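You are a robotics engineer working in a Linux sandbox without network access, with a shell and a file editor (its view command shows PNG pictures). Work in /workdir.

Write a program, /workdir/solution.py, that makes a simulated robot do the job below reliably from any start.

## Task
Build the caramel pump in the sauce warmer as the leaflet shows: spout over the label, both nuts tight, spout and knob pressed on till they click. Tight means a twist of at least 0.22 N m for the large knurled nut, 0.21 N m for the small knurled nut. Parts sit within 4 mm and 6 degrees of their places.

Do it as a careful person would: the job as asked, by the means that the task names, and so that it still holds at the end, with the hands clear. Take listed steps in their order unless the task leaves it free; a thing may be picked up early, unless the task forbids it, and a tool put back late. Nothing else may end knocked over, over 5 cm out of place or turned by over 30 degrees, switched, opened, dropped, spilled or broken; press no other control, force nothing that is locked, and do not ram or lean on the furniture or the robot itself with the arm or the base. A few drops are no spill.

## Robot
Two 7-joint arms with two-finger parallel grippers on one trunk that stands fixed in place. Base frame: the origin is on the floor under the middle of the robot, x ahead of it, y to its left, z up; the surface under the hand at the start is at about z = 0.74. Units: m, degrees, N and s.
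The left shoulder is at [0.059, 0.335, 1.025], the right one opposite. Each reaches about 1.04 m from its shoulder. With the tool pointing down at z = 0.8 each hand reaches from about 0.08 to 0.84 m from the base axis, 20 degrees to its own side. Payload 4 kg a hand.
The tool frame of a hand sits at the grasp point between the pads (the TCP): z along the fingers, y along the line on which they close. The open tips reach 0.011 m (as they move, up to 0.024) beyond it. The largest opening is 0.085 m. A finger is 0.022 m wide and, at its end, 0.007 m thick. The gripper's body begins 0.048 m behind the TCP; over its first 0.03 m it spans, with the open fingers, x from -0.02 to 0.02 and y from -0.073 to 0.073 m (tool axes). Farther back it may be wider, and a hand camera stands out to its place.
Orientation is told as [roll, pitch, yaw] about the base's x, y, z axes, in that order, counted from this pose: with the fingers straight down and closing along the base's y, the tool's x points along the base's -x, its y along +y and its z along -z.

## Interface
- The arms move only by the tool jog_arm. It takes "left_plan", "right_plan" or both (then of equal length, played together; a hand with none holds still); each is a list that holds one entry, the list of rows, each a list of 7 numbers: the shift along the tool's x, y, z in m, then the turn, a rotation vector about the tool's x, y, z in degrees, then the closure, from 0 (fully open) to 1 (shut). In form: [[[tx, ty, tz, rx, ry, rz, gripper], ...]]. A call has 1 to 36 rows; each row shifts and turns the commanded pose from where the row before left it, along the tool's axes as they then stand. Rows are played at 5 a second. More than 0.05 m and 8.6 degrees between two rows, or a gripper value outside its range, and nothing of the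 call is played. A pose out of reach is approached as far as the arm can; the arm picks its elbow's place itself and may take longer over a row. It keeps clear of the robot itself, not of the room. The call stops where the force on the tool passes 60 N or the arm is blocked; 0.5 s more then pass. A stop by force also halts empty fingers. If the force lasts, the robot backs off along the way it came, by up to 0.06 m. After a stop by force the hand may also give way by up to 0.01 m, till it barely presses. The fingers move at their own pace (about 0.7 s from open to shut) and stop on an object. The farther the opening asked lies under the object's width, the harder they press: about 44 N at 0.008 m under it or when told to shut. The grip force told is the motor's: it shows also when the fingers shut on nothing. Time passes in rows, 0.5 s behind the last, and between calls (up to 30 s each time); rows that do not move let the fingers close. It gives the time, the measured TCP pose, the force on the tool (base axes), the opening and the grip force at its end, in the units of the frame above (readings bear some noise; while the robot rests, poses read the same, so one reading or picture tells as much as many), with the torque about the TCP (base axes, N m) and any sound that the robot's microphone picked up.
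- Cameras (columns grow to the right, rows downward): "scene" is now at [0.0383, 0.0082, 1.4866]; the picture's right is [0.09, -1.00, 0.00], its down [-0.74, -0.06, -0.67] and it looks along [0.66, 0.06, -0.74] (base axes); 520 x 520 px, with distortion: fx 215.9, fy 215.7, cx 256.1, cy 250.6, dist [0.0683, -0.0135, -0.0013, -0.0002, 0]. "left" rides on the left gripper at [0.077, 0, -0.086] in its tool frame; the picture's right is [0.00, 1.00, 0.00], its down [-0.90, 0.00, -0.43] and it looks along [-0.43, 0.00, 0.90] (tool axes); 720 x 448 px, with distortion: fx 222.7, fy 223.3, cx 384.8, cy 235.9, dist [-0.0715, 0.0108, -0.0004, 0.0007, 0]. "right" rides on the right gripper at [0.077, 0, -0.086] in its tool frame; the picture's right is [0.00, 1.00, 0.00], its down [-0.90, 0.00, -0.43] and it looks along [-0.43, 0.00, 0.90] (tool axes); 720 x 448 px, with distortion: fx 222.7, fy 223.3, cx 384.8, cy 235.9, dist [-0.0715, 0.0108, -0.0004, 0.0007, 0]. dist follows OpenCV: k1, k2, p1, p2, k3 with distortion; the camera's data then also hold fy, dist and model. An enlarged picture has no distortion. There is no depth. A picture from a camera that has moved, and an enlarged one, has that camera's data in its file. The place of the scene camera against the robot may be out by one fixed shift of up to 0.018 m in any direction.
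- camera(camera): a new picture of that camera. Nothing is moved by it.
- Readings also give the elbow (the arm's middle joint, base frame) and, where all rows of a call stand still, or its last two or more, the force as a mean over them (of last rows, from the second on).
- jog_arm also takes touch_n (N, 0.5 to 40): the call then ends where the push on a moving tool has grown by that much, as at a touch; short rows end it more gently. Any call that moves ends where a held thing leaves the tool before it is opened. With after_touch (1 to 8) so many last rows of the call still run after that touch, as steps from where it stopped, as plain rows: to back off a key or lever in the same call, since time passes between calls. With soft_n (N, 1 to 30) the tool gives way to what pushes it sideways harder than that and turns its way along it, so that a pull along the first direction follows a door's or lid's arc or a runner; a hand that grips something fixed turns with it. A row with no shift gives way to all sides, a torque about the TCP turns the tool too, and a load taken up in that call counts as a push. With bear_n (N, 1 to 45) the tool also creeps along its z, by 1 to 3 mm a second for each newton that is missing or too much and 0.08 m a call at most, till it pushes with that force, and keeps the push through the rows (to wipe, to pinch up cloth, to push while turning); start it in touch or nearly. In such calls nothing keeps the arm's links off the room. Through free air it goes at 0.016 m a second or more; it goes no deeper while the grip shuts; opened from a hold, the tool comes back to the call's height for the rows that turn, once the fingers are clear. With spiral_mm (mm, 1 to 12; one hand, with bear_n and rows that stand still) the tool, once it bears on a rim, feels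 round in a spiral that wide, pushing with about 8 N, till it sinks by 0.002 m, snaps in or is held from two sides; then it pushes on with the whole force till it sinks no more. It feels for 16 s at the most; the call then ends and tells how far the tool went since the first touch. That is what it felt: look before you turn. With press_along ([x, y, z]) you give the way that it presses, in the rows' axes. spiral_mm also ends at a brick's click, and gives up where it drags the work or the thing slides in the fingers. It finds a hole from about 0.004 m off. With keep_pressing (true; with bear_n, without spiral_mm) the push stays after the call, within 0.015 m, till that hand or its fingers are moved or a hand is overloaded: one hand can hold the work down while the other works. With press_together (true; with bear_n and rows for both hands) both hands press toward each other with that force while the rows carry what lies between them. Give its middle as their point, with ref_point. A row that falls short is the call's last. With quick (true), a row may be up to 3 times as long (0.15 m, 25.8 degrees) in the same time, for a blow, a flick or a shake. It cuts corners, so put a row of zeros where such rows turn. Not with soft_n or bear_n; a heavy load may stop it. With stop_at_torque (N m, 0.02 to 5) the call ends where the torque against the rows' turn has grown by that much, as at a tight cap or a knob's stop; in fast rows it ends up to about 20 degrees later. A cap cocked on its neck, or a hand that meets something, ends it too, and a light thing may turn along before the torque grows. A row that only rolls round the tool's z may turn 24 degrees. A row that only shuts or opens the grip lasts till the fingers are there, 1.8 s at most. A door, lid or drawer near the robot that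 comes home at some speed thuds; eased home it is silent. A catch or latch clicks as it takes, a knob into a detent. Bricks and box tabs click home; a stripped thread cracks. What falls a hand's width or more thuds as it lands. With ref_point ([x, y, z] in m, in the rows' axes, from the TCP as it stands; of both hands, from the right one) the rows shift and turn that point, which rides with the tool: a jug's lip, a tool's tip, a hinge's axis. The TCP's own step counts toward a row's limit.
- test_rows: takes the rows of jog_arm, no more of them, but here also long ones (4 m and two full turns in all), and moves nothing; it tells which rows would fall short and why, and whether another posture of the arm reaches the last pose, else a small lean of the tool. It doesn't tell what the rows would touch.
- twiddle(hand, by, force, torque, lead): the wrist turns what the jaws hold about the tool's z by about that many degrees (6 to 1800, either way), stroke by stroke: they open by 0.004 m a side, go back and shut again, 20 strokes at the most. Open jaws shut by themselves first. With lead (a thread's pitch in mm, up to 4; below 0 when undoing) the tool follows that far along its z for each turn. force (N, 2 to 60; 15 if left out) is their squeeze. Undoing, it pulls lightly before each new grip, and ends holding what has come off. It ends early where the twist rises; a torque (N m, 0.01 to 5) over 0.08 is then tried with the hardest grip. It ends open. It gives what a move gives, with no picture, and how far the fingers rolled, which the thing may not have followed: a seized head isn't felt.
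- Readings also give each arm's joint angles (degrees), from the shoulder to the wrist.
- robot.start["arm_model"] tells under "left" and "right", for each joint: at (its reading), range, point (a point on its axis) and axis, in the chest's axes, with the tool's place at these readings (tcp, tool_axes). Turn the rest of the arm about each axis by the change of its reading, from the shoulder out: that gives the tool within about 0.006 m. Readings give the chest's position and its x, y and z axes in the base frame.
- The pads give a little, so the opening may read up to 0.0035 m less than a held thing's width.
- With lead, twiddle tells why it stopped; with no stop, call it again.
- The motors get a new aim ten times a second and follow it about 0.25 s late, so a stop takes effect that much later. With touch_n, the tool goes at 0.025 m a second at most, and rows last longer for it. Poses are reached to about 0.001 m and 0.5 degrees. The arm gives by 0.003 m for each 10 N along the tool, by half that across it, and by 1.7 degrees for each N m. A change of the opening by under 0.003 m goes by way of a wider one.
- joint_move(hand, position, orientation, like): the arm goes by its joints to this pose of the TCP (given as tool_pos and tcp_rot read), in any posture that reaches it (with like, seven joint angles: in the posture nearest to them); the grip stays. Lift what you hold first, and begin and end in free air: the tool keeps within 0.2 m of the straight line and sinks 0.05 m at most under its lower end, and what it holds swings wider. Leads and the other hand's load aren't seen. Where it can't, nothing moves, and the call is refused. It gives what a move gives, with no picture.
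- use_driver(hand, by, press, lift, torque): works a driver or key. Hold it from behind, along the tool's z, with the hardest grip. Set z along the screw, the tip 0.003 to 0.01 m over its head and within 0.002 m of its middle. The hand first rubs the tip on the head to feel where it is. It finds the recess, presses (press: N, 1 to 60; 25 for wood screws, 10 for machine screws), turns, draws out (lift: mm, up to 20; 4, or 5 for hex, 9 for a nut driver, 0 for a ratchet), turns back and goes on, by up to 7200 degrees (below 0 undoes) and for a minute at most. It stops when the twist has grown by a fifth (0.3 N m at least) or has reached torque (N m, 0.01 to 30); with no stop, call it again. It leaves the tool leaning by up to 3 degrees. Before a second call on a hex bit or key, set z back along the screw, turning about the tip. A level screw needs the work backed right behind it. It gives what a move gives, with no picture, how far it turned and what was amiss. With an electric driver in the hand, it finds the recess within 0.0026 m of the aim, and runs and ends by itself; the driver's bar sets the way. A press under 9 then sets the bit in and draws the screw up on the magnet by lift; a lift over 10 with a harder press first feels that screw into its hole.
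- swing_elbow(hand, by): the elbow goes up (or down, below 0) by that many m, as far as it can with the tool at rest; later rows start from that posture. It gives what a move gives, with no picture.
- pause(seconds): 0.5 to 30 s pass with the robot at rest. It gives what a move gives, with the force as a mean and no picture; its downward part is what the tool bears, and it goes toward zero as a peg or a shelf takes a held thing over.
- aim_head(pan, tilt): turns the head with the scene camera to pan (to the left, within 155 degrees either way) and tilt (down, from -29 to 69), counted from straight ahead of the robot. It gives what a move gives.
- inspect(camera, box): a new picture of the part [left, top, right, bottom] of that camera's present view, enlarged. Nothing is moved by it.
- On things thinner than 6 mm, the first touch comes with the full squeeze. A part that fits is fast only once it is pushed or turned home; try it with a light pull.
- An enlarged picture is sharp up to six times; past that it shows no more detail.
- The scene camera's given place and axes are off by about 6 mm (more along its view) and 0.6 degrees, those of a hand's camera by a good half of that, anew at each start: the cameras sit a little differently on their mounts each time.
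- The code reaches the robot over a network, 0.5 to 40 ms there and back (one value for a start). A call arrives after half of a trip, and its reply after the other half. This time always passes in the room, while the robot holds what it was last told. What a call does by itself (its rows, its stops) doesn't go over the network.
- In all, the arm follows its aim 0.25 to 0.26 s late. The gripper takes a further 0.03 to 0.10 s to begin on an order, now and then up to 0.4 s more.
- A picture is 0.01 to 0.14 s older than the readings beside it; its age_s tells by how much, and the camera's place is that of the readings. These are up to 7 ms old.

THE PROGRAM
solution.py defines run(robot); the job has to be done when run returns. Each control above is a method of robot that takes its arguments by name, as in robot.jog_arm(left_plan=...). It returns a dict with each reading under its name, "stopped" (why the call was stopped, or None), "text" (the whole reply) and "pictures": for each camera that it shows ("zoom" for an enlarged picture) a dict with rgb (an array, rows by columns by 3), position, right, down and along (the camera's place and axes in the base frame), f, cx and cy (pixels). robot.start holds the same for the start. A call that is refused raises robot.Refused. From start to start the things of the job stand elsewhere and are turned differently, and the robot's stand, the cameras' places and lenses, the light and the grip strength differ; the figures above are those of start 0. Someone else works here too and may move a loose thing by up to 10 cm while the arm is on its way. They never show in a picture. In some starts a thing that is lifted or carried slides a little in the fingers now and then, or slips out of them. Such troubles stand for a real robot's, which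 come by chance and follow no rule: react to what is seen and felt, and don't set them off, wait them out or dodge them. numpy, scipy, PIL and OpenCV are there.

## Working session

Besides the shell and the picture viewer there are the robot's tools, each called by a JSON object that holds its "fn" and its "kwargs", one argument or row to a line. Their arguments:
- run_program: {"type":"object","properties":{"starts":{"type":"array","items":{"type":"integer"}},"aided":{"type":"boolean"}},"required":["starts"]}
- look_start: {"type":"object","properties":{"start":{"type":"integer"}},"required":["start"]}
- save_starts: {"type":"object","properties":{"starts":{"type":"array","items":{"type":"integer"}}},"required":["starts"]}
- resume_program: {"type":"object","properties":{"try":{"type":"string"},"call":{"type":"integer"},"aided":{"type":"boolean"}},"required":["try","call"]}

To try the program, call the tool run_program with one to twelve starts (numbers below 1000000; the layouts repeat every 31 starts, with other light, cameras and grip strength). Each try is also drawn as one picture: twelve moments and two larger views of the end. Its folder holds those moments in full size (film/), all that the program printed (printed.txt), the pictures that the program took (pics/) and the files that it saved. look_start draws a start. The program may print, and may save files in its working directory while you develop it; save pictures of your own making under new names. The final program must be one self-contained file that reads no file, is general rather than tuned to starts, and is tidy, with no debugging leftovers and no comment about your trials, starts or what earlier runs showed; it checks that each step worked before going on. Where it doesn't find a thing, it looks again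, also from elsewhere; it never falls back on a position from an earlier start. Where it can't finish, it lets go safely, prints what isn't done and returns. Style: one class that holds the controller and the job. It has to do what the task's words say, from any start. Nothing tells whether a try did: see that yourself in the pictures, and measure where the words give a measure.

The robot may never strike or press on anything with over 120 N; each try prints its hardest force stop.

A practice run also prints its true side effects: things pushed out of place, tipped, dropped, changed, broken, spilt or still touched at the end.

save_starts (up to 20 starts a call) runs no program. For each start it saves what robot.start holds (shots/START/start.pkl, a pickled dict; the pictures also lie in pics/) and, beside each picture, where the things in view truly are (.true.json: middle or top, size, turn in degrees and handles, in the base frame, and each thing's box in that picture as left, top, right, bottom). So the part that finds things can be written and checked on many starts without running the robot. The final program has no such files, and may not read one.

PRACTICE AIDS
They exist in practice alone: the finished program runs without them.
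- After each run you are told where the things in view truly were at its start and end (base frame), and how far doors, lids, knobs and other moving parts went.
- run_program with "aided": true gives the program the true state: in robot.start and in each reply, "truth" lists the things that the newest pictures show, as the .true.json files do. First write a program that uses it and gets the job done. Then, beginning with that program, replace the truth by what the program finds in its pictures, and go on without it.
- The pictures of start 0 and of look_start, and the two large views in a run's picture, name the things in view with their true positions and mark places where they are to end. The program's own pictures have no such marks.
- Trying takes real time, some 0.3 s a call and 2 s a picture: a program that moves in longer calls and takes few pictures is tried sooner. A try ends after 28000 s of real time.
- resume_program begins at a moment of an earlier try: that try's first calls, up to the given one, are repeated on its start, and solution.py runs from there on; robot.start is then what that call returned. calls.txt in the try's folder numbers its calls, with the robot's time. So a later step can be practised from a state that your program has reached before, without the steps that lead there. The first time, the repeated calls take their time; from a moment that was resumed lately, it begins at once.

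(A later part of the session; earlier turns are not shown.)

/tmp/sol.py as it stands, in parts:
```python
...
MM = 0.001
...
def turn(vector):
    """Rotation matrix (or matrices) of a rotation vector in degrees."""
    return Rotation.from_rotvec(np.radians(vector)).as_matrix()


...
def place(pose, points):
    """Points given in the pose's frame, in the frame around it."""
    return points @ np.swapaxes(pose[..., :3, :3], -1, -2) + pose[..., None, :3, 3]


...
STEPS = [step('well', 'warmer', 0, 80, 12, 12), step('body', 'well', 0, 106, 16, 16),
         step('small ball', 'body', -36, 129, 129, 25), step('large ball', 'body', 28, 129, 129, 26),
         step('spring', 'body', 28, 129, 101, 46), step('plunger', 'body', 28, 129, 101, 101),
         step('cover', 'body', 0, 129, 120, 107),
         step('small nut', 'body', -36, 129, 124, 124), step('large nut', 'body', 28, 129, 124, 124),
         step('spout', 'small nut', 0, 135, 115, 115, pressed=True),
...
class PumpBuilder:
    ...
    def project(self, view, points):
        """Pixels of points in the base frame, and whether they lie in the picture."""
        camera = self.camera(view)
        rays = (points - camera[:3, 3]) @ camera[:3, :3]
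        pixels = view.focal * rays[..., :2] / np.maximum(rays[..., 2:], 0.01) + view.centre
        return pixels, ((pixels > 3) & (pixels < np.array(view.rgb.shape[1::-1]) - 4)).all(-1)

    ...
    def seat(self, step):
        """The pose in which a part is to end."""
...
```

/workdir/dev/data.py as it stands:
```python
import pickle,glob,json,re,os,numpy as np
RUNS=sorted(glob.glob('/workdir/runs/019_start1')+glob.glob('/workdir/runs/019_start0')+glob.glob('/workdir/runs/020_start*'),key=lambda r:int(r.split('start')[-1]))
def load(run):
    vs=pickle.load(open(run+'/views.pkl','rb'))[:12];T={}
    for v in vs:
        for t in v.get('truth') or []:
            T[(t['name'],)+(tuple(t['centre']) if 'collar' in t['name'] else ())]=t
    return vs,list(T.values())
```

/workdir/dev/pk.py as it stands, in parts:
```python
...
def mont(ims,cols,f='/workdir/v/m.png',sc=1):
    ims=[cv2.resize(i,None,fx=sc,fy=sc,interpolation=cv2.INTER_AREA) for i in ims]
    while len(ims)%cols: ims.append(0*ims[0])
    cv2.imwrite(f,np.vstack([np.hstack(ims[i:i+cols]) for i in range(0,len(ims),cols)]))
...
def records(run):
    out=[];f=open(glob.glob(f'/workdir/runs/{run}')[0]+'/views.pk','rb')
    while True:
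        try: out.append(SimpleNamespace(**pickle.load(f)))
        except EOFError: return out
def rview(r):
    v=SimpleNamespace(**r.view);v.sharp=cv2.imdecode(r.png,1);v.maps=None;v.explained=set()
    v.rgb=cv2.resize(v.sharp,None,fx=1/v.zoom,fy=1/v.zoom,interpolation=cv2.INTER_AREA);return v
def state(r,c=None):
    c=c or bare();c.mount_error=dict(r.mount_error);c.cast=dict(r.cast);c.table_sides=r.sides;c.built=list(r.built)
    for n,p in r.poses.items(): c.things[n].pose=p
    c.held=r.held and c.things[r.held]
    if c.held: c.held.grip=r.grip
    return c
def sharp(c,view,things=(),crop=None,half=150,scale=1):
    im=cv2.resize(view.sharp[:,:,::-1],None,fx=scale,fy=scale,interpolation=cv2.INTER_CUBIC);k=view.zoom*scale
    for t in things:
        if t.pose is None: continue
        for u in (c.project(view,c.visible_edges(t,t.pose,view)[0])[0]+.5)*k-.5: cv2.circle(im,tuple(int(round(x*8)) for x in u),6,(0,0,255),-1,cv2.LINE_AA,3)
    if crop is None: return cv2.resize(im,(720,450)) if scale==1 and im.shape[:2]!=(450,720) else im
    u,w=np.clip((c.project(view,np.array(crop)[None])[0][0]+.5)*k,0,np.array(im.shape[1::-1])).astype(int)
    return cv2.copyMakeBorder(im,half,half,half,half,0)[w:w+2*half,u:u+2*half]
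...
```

```bash
cd /workdir && python3 dev/g2.py; tail -8 runs/025_start44/log.txt | cut -c1-200;  tail -8 runs/025_start51/log.txt | cut -c1-200;  tail -12 runs/025_start45/log.txt | cut -c1-200
```

```text
025_start44 spout [ 0.92 -0.24  0.75] [ 0.57 -0.82 -0.  ] [-0.81 -0.57 -0.13] [0.61 0.14 0.74]
 above table 84 tilts [ 0.  7. 15.]
  left within 0 best elbow [0. 0. 0.] [np.int64(0), np.int64(0), np.int64(0)]
  right within 0 best elbow [0. 0. 0.] [np.int64(0), np.int64(0), np.int64(0)]
025_start51 plunger [ 0.62 -0.14  0.75] [ 0.12  0.01 -0.99] [-0.99 -0.07 -0.12] [ 0.66 -0.06  0.74]
 above table 308 tilts [ 7.  8. 16. 17. 22. 23. 26. 27. 37. 38. 40. 47. 49. 53. 54. 57. 58. 67. 68. 69. 77. 83.]
  left within 165 best elbow [89.96 89.96 90.82] [np.int64(165), np.int64(170), np.int64(167)]
  right within 109 best elbow [133.3  133.44 133.75] [np.int64(109), np.int64(140), np.int64(136)]
  opening 0.018000000000000002 76 [-42.08   2.3    2.3 ]
  opening 0.033 125 [-62.22 -61.7  -61.63]
025_start45 small ball [ 0.66 -0.07  0.75] [ 1. -0.  0.] [-0. -0.  1.] [ 0.61 -0.06  0.74]
 above table 7176 tilts [ 0. 10. 14. 19. 20. 21. 22. 25. 27. 28. 30. 31. 32. 34. 35. 38. 40. 41. 44. 46. 47. 50. 51. 53. 54. 55. 60. 61. 62. 63. 64. 75. 76. 90.]
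  left within 2737 best elbow [109.24 109.39 109.49] [np.int64(2737), np.int64(2809), np.int64(2745)]
  right within 3454 best elbow [120.68 121.21 121.23] [np.int64(3454), np.int64(3534), np.int64(3359)]
  opening 0.017 2510 [-0.07 -0.07 -0.07]
  opening 0.021 1983 [-27.86 -26.86 -26.86]
364 795s review large nut True [80. 62. 56. 52.] err[-0.1  0.1  0. ] tilt 0.0/0 |body err[-0.3 -0.6  0. ] tilt 0.1/0 yaw2.8 |plunger err[-0.1  1.1 -0.1] tilt 2.0/0
372 908s   ! twiddle {'hand': 'left', 'by': 1800, 'lead': 2.4, 'torque': 0.3} the twist at the wrist rose to the torque asked for   tighten
378 917s review large nut True [81. 62. 55. 55.] err[ 0.8  0.7 -0. ] tilt 0.0/0 |body err[ 0.7 -0.6  0. ] tilt 0.1/0 yaw1.8 |plunger err[-0.1  0.8 -0.1] tilt 1.8/0
378 917s tighten True
378 917s ===== spout cpu 125
381 928s study spout True 0.63 v1 moved 1 err[0.8 0.8 0.2] tilt 97.3/97
Stopped, as no grasp was found that takes the spout to its place. Not done: spout, first collar, second collar, knob.
382 940s end cpu 131 81 pics
181 404s pick spring True gap 24.3 
183 408s inhand err[-0.4 -0.4  0.1] tilt 0.3/0
189 415s lower spring True h-seat 55.4 [0.2, -0.1, -1.1]
195 423s review spring True [0.] err[0.3 0.4 0.5] tilt 0.0/0 |body err[-0.4  0.5  0.4] tilt 0.1/0 yaw0.2
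195 423s ===== plunger cpu 80
199 432s study plunger True 0.55 v2 moved 0 err[-2.   0.2 -0.2] tilt 96.9/96
Stopped, as no grasp was found that takes the plunger to its place. Not done: plunger, cover, small nut, large nut, spout, first collar, second collar, knob.
200 447s end cpu 91 53 pics
46 116s calib [609.8 -60.4 740. ] [-0.1 -0.  -0.1] [0.1 0.1 1.1][ 0.  -1.4 -2.8] [4.2 0.9 5.4][-5.5 -3.2  1.8]
46 116s stock llet:85 dard:88 well:49 cver:83 body:88 knob:82 flar:89 slar:88 sout:61 pger:88 lnut:84 snut:84 sing:61 lall:44 sall:42
48 149s study well True 0.89 v1 moved 0 err[ 0.2 -0.2  0.1] tilt 0.0/0 yaw0.3
51 161s study large ball True 0.57 v1 moved 1 err[ -69.5 -164.8  -12. ] tilt 0.0/0
53 164s study small ball True 0.63 v1 moved 3 err[ 66.5 163.   12.6] tilt 0.0/0
55 165s study small ball True 0.56 v1 moved 0 err[ 66.4 163.4  12.6] tilt 0.0/0
Stopped, as no grasp was found that takes the small ball to its place. Not done: well, body, small ball, large ball, spring, plunger, cover, small nut, large nut, spout, first collar, second collar, k
56 175s end cpu 75 24 pics
```

```bash
cd /workdir && cat > dev/w1.py <<'E'
from pk import *
ims=[]
for run in ('025_start44','025_start51'):
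    R=records(run)
    for r in R[-2:]:
        c=state(r);v=rview(r);ims.append(sharp(c,v,[t for t in c.things.values() if t.name in('spout','plunger')]))
mont(ims,2)
E
python3 dev/w1.py
```

```text
(no output)
```

View /workdir/v/m.png

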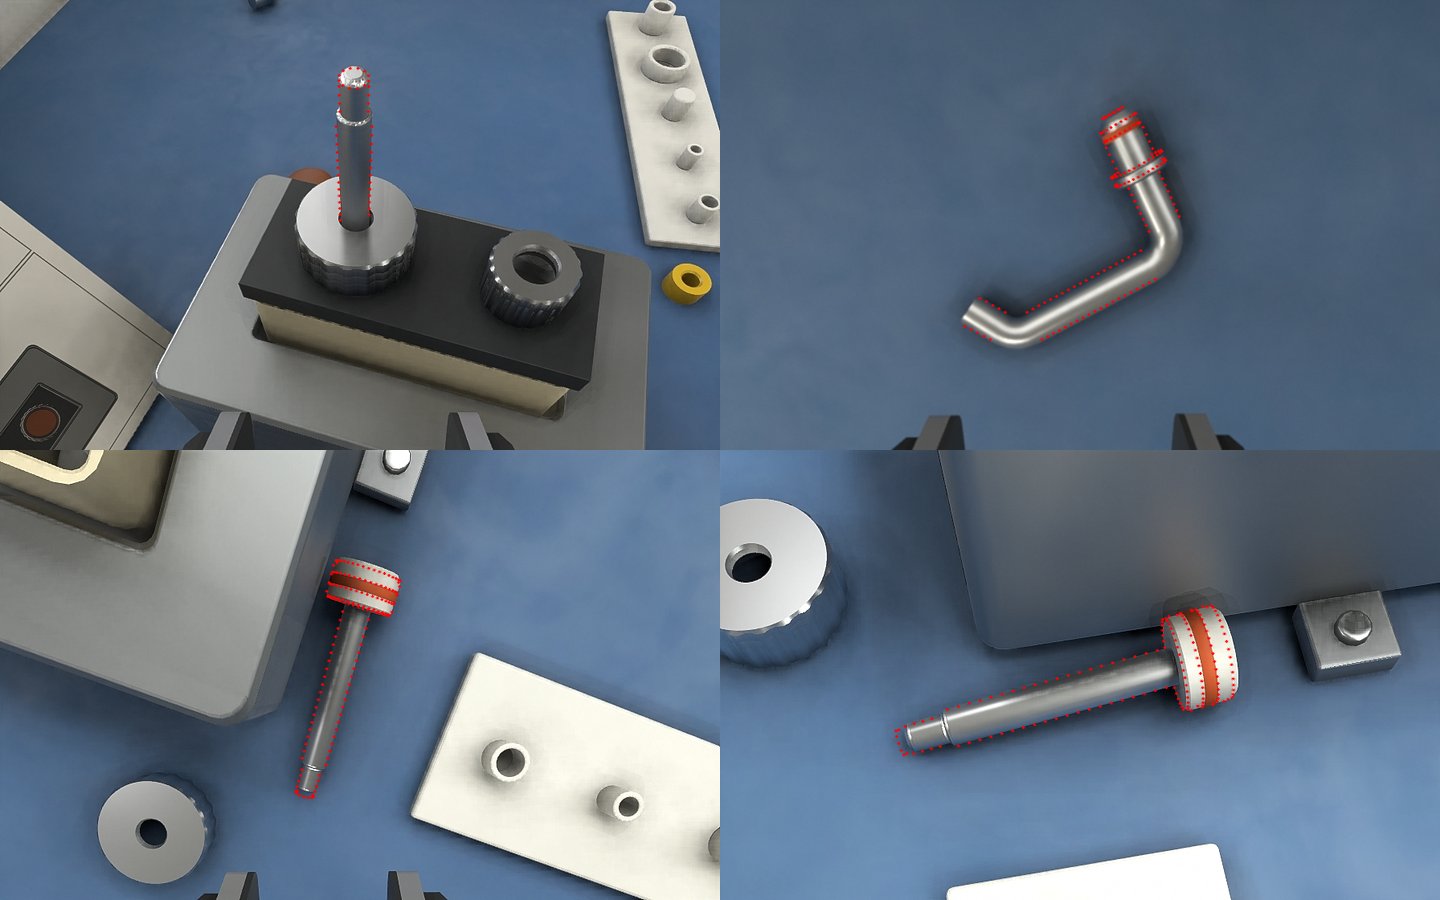

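```bash
cd /workdir && grep -B2 -A6 "slipped" runs/025_*/log.txt | sed 's/runs.025_start//; s/.log.txt//' | cut -c1-150 | grep -v "=====\|inhand" | head -90
```

```text
0-215 434s pick plunger True gap 10.0 
0-216 438s   ! jog_arm {} stopped in row 17 (right hand): the held thing left the tool; the commanded pose is now th thud  travel
0:The plunger slipped out of the fingers.
0-216 438s   travel failed insert right [638.5  39.4 967.5] [33. 49.  0. 45.  0. 75. -3.] [18.5, 54.7, -43.4, 44.7, 37.0, 80.0, -17.7]
0-222 448s study plunger True 0.61 v2 moved 2 err[ 0.5 -2.6 -0.1] tilt 97.6/96
0-222 448s plan plunger right relay [ 660.  -226.   753.8] tilt 8>7 pad [0. 0. 6.] 9s
0-230 472s pick plunger True gap 24.6 
0-231 475s   ! jog_arm {} stopped in row 10 (right hand): the held thing left the tool; the commanded pose is now th   travel
0:The plunger slipped out of the fingers.
0-231 475s   travel failed set_down right [ 660.  -217.5  799.2] [14. 55.  0. 65.  7. 62. 73.] [3.9, 55.1, -27.2, 71.6, 21.7, 57.8, -65.7]
0-231 475s set_down False
0-237 487s study plunger True 0.62 v2 moved 1 err[ 1.2 -1.7 -0.3] tilt 96.7/96
0-237 487s plan plunger right final [640.4  40.5 841. ] tilt 37>60 pad [ 0.  0. 66.] 7s
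0-246 509s pick plunger True gap 10.0 
--
0-354 784s pick large nut True gap 43.2 
0-355 786s   ! jog_arm {} stopped in row 8 (right hand): the held thing left the tool; the commanded pose is now the   travel
0:The large nut slipped out of the fingers.
0-355 786s   travel failed insert right [634.2  36.9 976.6] [33. 40.  0. 64.  1. 55. -3.] [11.6, 59.6, -8.5, 57.8, 7.9, 42.7, 0.9]
0-359 793s study large nut True 0.91 v1 moved 1 err[ 0.8 -0.8  0.1] tilt 0.0/0
0-359 793s plan large nut right final [640.2  40.4 864. ] tilt 20>20 pad [0. 0. 9.] 2s
0-371 808s pick large nut True gap 43.3 
0-389 831s lower large nut True h-seat 0.6 [0.4, 0.9, 3.7]
--
3-236 481s pick cover True gap 56.2 
3-237 485s   ! jog_arm {} stopped in row 19 (left hand): the held thing left the tool; the commanded pose is now the   travel
3:The cover slipped out of the fingers.
3-237 485s   travel failed insert left [602.9 -12.1 970.6] [ 32.  51.   0.  41.   0.  88. -32.] [15.8, 43.8, -17.3, 70.2, 12.7, 67.3, -56.8]
3-241 491s study cover True 0.85 v1 moved 1 err[-0.6 -0.5 -0. ] tilt 0.0/0 yaw0.2
3-241 491s plan cover right final [610.7 -12.1 860. ] tilt 0>0 pad [-8.  0.  5.] 1s
3-253 516s pick cover True gap 55.9 
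3-266 532s lower cover True h-seat 14.3 [-0.8, 0.4, -0.6]
--
3-324 720s pick large nut True gap 43.6 
3-325 722s   ! jog_arm {} stopped in row 7 (right hand): the held thing left the tool; the commanded pose is now the   travel
3:The large nut slipped out of the fingers.
3-325 722s   travel failed insert right [636.8 -13.6 976. ] [29. 44.  0. 54. -0. 72.  1.] [18.8, 61.9, -5.3, 34.9, 5.1, 73.0, -3.0]
3-329 730s study large nut True 0.90 v1 moved 0 err[-0.1 -0.3  0.1] tilt 0.0/0
3-329 730s plan large nut right final [639.4 -12.2 864. ] tilt 10>10 pad [0. 0. 9.] 2s
3-339 744s pick large nut True gap 42.8 
3-354 763s lower large nut True h-seat 0.6 [-0.7, 0.7, 3.1]
--
33-346 845s pick spout True gap 12.8 
33-347 849s   ! jog_arm {} stopped in row 17 (left hand): the held thing left the tool; the commanded pose is now the thud  travel
33:The spout slipped out of the fingers.
33-347 849s   travel failed insert left [599.1   9.4 951.2] [   1.   63.    0.   86.  -91.   89. -122.] [10.0, 47.3, -30.6, 86.1, -12.3, 39.4, -35.0]
33-354 868s study spout True 0.57 v2 moved 0 err[1.4 0.8 0.1] tilt 97.0/97
33-354 868s plan spout right final [625.2 -11.6 855. ] tilt 1>97 pad [-26.    0.   56.2] 1s
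33-366 886s pick spout True gap 12.5 
33-375 904s   ! jog_arm {'bear_n': 8} None snap  bear
--
33-452 1022s pick knob True gap 37.0 
33-453 1026s   ! jog_arm {} stopped in row 16 (right hand): the held thing left the tool; the commanded pose is now th   travel
33:The knob slipped out of the fingers.
33-453 1026s   travel failed insert right [687.8 -14.  974.2] [26. 53.  0. 37. -1. 80.  4.] [20.0, 47.1, -1.4, 55.1, 0.6, 67.8, 2.7]
33-457 1032s study knob True 0.63 v1 moved 8 err[ 0.9 -0.6  0. ] tilt 90.2/90
33-457 1032s plan knob right final [689.7 -12.9 918. ] tilt 30>60 pad [ 0.  0. 12.] 2s
33-467 1048s pick knob True gap 37.3 
33-473 1059s   ! jog_arm {'bear_n': 5} None snap  bear
--
36-108 270s pick body True gap 31.2 
36-109 273s   ! jog_arm {} stopped in row 10 (left hand): the held thing left the tool; the commanded pose is now the   travel
36:The body slipped out of the fingers.
36-109 273s   travel failed insert left [687.8 -50.8 985.5] [ 20.  57.   0.  33. -29.  80.  73.] [12.6, 32.7, -12.3, 85.4, 9.0, 42.2, -0.6]
36-113 280s study body True 0.86 v1 moved 0 err[-1.1 -0.7  0.5] tilt 0.0/0 yaw0.2
36-113 280s plan body left relay [576. 150. 740.] tilt 0>0 pad [ 28.   0. 104.] 1s
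36-121 293s pick body True gap 31.3 
36-124 299s   ! jog_arm {'touch_n': 3} stopped in row 6 (left hand): the force on the tool changed by as much as was asked; the c   set_down
36-126 301s set_down True
--
44-251 517s pick cover True gap 56.2 
44-252 519s   ! jog_arm {} stopped in row 9 (left hand): the held thing left the tool; the commanded pose is now the    travel
44:The cover slipped out of the fingers.
44-252 519s   travel failed insert left [602.3 140.9 970.4] [ 19.  40.   0.  63.   0.  77. -20.] [19.3, 46.3, 33.5, 92.1, -31.3, 50.8, 55.9]
44-256 525s study cover True 0.86 v1 moved 0 err[-0.   0.1  0.1] tilt 0.0/0 yaw0.3
44-256 525s plan cover left final [610.7 141.1 860. ] tilt 0>0 pad [4. 0. 5.] 0s
44-266 539s pick cover True gap 56.2 
44-283 560s lower cover True h-seat 14.3 [0.4, 0.2, -1.3]
```

```bash
cd /workdir && for d in runs/025_*; do python3 - $d <<'E'
import sys,ast
L=[ast.literal_eval(l) for l in open(sys.argv[1]+'/trace.txt')]
for i,l in enumerate(L):
    if 'left the tool' in str(l[4].get('stopped')):
        def p(l): return [v for k,v in l[4].items() if k.endswith('tool_pos')]
        print(sys.argv[1][-7:],l[0],l[2],l[4]['stopped'][:24],p(L[i-2]),p(L[i-1]),p(l),l[4]['time_s']-L[i-2][4]['time_s'])
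E
done
```

```text
_start0 216 travel stopped in row 17 (right [[0.6401, -0.2499, 0.8185]] [[0.6399, -0.2509, 0.8405]] [[0.6402, 0.0352, 0.9682]] 5.0
_start0 231 travel stopped in row 10 (right [[0.604, -0.1001, 0.7752]] [[0.6043, -0.0974, 0.7958]] [[0.62, -0.1348, 0.8006]] 3.5
_start0 355 travel stopped in row 8 (right  [[0.8529, -0.2087, 0.7678]] [[0.852, -0.2086, 0.7872]] [[0.7794, -0.1234, 0.8071]] 2.900000000000091
_start3 237 travel stopped in row 19 (left  [[0.5115, 0.437, 0.7613]] [[0.5121, 0.4364, 0.7821]] [[0.5821, 0.088, 0.9033]] 5.300000000000011
_start3 325 travel stopped in row 7 (right  [[0.7967, -0.1009, 0.7671]] [[0.7965, -0.1014, 0.7857]] [[0.7526, -0.0738, 0.8837]] 2.699999999999932
start33 347 travel stopped in row 17 (left  [[0.4555, -0.1177, 0.7672]] [[0.455, -0.1182, 0.7879]] [[0.5033, -0.0763, 0.8689]] 4.800000000000068
start33 453 travel stopped in row 16 (right [[0.6782, -0.365, 0.7653]] [[0.6781, -0.3648, 0.786]] [[0.685, -0.091, 0.9406]] 4.7000000000000455
start36 109 travel stopped in row 10 (left  [[0.5904, 0.2159, 0.8593]] [[0.59, 0.2177, 0.8784]] [[0.6284, 0.112, 0.9462]] 3.3999999999999773
start44 252 travel stopped in row 9 (left h [[0.555, 0.4716, 0.7613]] [[0.5539, 0.4721, 0.7814]] [[0.5742, 0.3336, 0.8029]] 3.199999999999932
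```

```bash
cd /workdir && cat dev/b1.py dev/b3.py; cat dev/sub.py; ls -la /tmp/balls.pk
```

```text
from pk import *
ims=[]
for run in sorted(glob.glob('/workdir/runs/02[45]_*')):
    R=records(run.split('/')[-1]);o=[];got={}
    for i,r in enumerate(R):
        if r.built or 'study' not in r.tag or 'survey' not in r.tag+['survey']: continue
        for n in BALLS:
            x=tru(r,n)
            if x and norm(np.array(x['centre'])-r.points)<.012 and n not in got: got[n]=r
    for n,r in got.items():
        c=state(r);v=rview(r);p=min((c.things[b].pose for b in BALLS if c.things[b].pose is not None),key=lambda p:norm(p[:3,3]-r.points))
        for b in BALLS: c.things[b].pose=None
        c.explain(v,c.things[n]);ra=[]
        for b in BALLS:
            t=c.things[b];l=c.search(t,[v],near=p[:3,3]) if 0 else None
            ps=[c.fit(t,shifted(p,d*MM),[v],c.resting_play(p)) for d in grid((-2,0,2),(-2,0,2),[0])];rr=c.rate(t,np.array(ps),[v]);ra.append(rr.max())
            if b==n: t.pose=ps[rr.argmax()];e=err(t,t.pose,r.truth);ims.append(sharp(c,v,[t],centre(t,t.pose),78,2));t.pose=None
        o.append(f'{n}: {ra[0]:.2f} {ra[1]:.2f} ratio {ra[0]/ra[1]:.2f} err {e.round(1)}')
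    print(run[-11:],*o)
mont(ims,12)
from pk import *
D=pickle.load(open('/tmp/balls.pk','rb'));S=[]
for run,n,r in D:
    c=state(r);v=rview(r);p=min((c.things[b].pose for b in BALLS),key=lambda p:norm(p[:3,3]-r.points))
    for b in BALLS: c.things[b].pose=None
    c.explain(v,c.things[n]);S.append((run,n,r,c,v,p))
def mk(name,R,var):
    e={'old':[globe(.95*R,R)],'in':[ring(.73*R,1.68*R)],'both':[globe(R,R),ring(.73*R,1.68*R)],'both2':[globe(R,R),ring(.73*R,1.68*R),ring(.76*R,1.65*R)],'mid':[globe(.78*R,1.6*R)]}[var]
    return model(name,[sphere(R,'shiny')] if var=='old' else [sphere(R,'shiny')],e,((0,0,R),'shiny'),symmetry=ROUND)
import types
old_outline=outline
def outline(thing,eyes):
    p,s=old_outline(thing,eyes)
    return p,s|('ball' in thing.name)
for var in ('old','in','both','both2','mid'):
    T={b:mk(b,R,var) for b,R in zip(BALLS,(9,6.5))};E=[];Q={b:[] for b in BALLS};RA=[]
    for run,n,r,c,v,p in S:
        ra=[]
        for b in BALLS:
            t=T[b];q=c.fit(t,p,[v],c.resting_play(p),3*MM);ra.append(c.rate(t,q[None],[v])[0])
            if b==n: E.append(norm(err(t,q,r.truth)[:2]));RA.append(ra[-1])
        Q[n].append(ra[0]/ra[1])
    E=np.array(E);print([(S[i][0][-7:],S[i][2].n,S[i][1][0],round(norm(err(T[S[i][1]],S[i][5],S[i][2].truth)[:2]),1)) for i in np.argsort(E)[-5:]]);print(var,'err rms %.2f'%np.sqrt((E**2).mean()),np.sort(E)[-5:],'rating',np.percentile(RA,[0,10,50]),'large',np.sort(Q['large ball'])[:5],'small',np.sort(Q['small ball'])[-5:])
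def sub(f,a,b):
    f='/workdir/src/'+f if '/' not in f else f
    s=open(f).read();assert s.count(a)==1,(f,a,s.count(a));open(f,'w').write(s.replace(a,b))
-rw-r--r-- 1 agent agent 25987185 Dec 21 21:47 /tmp/balls.pk
```

```bash
cd /workdir && cat > dev/w2.py <<'E'
from pk import *
rows=[];D=[]
for run in sorted(glob.glob('/workdir/runs/025_*')):
    R=records(run.split('/')[-1]);got=[]
    emp=[r for r in R if 'install' in r.tag and 'review' not in r.tag and 'study' not in r.tag and r.tag[0]=='look' and len(r.built)==2][:2]
    rev=[[r for r in R if 'review' in r.tag and len(r.built)==k][:1] for k in (2,3,4)]
    if len(emp)<2 or not all(rev): continue
    seq=[(emp[0],2),(rev[0][0],2),(emp[1],3),(rev[1][0],3),(rev[2][0],4)]
    for r,k in seq:
        c=state(r);v=rview(r);p=c.seat(STEPS[k])[:3,3]*[1,1,0]+[0,0,.83]
        rows.append(cv2.resize(sharp(c,v,[],p,110,1),(140,140),interpolation=cv2.INTER_AREA))
    D.append((run[-7:],seq))
pickle.dump(D,open('/tmp/tubes.pk','wb'))
mont(rows,10)
E
python3 dev/w2.py
```

```text
(no output)
```

View /workdir/v/m.png

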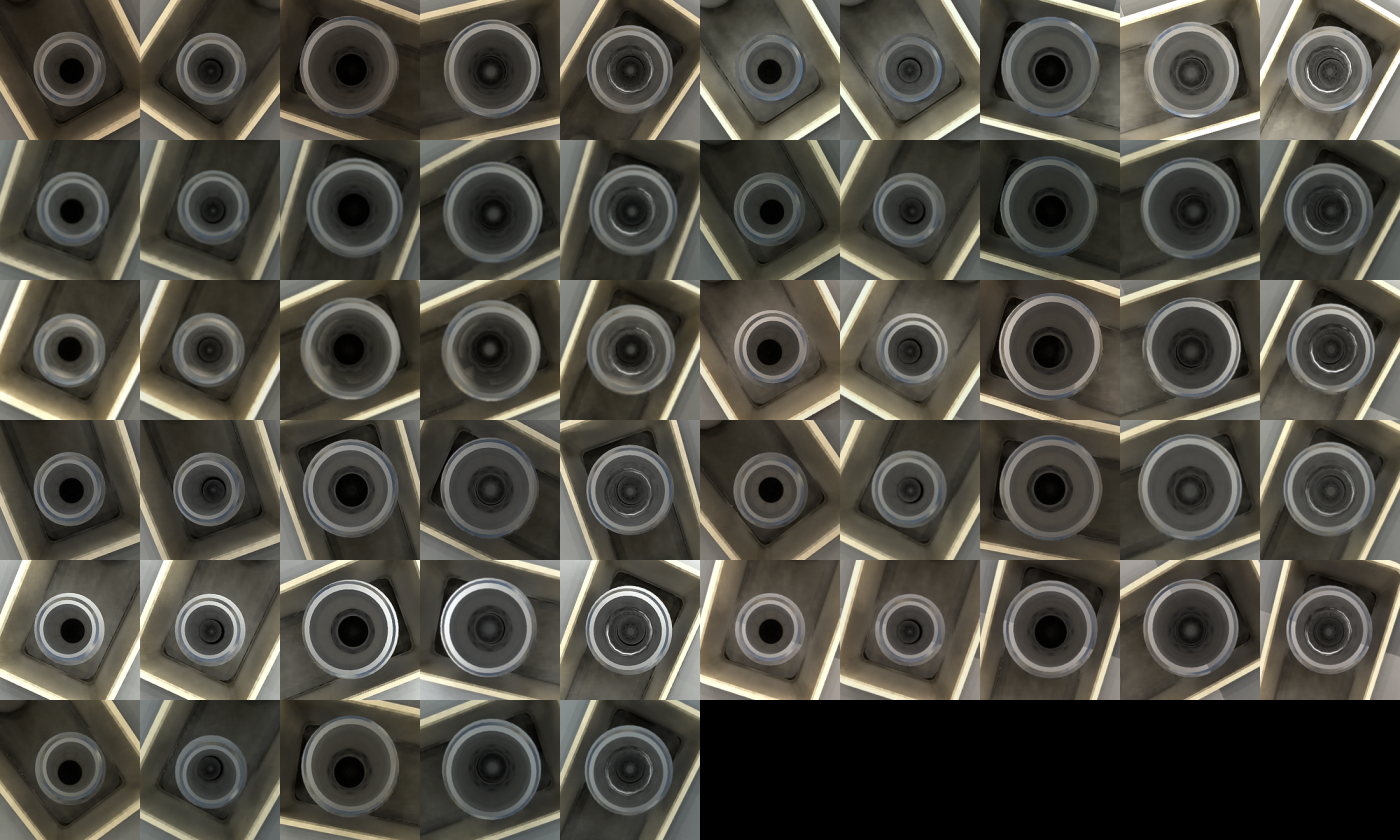

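```bash
cd /workdir && cat > dev/w3.py <<'E'
from pk import *
D=pickle.load(open('/tmp/tubes.pk','rb'))
def bright(c,v,pts):
    px=c.project(v,pts)[0]
    g=cv2.GaussianBlur(np.float32(v.sharp).mean(2),(0,0),1)
    return cv2.remap(g,np.float32((px+.5)*v.zoom-.5),None,cv2.INTER_LINEAR)
def shine(c,v,k):
    st=STEPS[k];t=c.things[st.part];seat=c.seat(st);top=t.points[:,2].max()/MM
    bore=8.3 if st.offset<0 else 13.7
    r0=10.8 if k==4 else 1.5
    around=turn(np.arange(0,360,15)[:,None]*Z)@X
    part=place(seat,(around[:,None]*(r0+np.linspace(-1.5,1.5,7))[:,None]+top*Z).reshape(-1,3)*MM).reshape(24,7,3)
    wall=place(seat,around*bore*MM)[:,None].copy();wall[...,2]=(st.entry+part[0,0,2])/2
    a=bright(c,v,part).max(1);b=bright(c,v,wall)
    return np.median(a)/np.median(b),np.percentile(a,75)/np.median(b)
for run,seq in D:
    o=[]
    for (r,k),ks in zip(seq,([2],[2],[3],[3,4],[4])):
        c=state(r);v=rview(r)
        o+=[shine(c,v,k) for k in ks]
    print(run,np.array(o).T.ravel())
E
python3 dev/w3.py
```

```text
_start0 [0.05 0.75 0.14 1.26 0.83 1.38 0.05 0.76 0.15 1.26 0.92 1.69]
_start3 [0.09 0.76 0.17 0.86 1.   1.52 0.09 0.76 0.18 0.88 1.04 1.75]
start32 [0.03 0.49 0.11 1.2  0.72 1.27 0.03 0.58 0.13 1.28 0.84 1.6 ]
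start33 [0.04 0.85 0.14 1.05 0.89 1.41 0.04 0.85 0.14 1.08 0.92 1.58]
start36 [0.05 0.67 0.15 1.38 0.66 1.22 0.05 0.72 0.15 1.38 0.83 1.46]
start39 [0.11 0.74 0.17 1.06 0.93 1.48 0.11 0.78 0.17 1.06 0.98 2.  ]
start44 [0.06 0.84 0.18 0.95 1.03 1.22 0.06 0.84 0.18 0.95 1.04 1.42]
start47 [0.08 0.88 0.16 0.91 1.03 1.37 0.09 0.89 0.18 0.92 1.04 1.64]
start51 [0.06 0.87 0.17 0.9  1.05 1.62 0.06 0.87 0.2  0.9  1.06 2.17]
start53 [0.06 0.83 0.18 1.19 0.86 1.55 0.06 0.83 0.18 1.19 0.91 1.89]
start60 [0.04 0.82 0.15 1.12 0.86 1.44 0.05 0.82 0.15 1.14 0.91 1.78]
```

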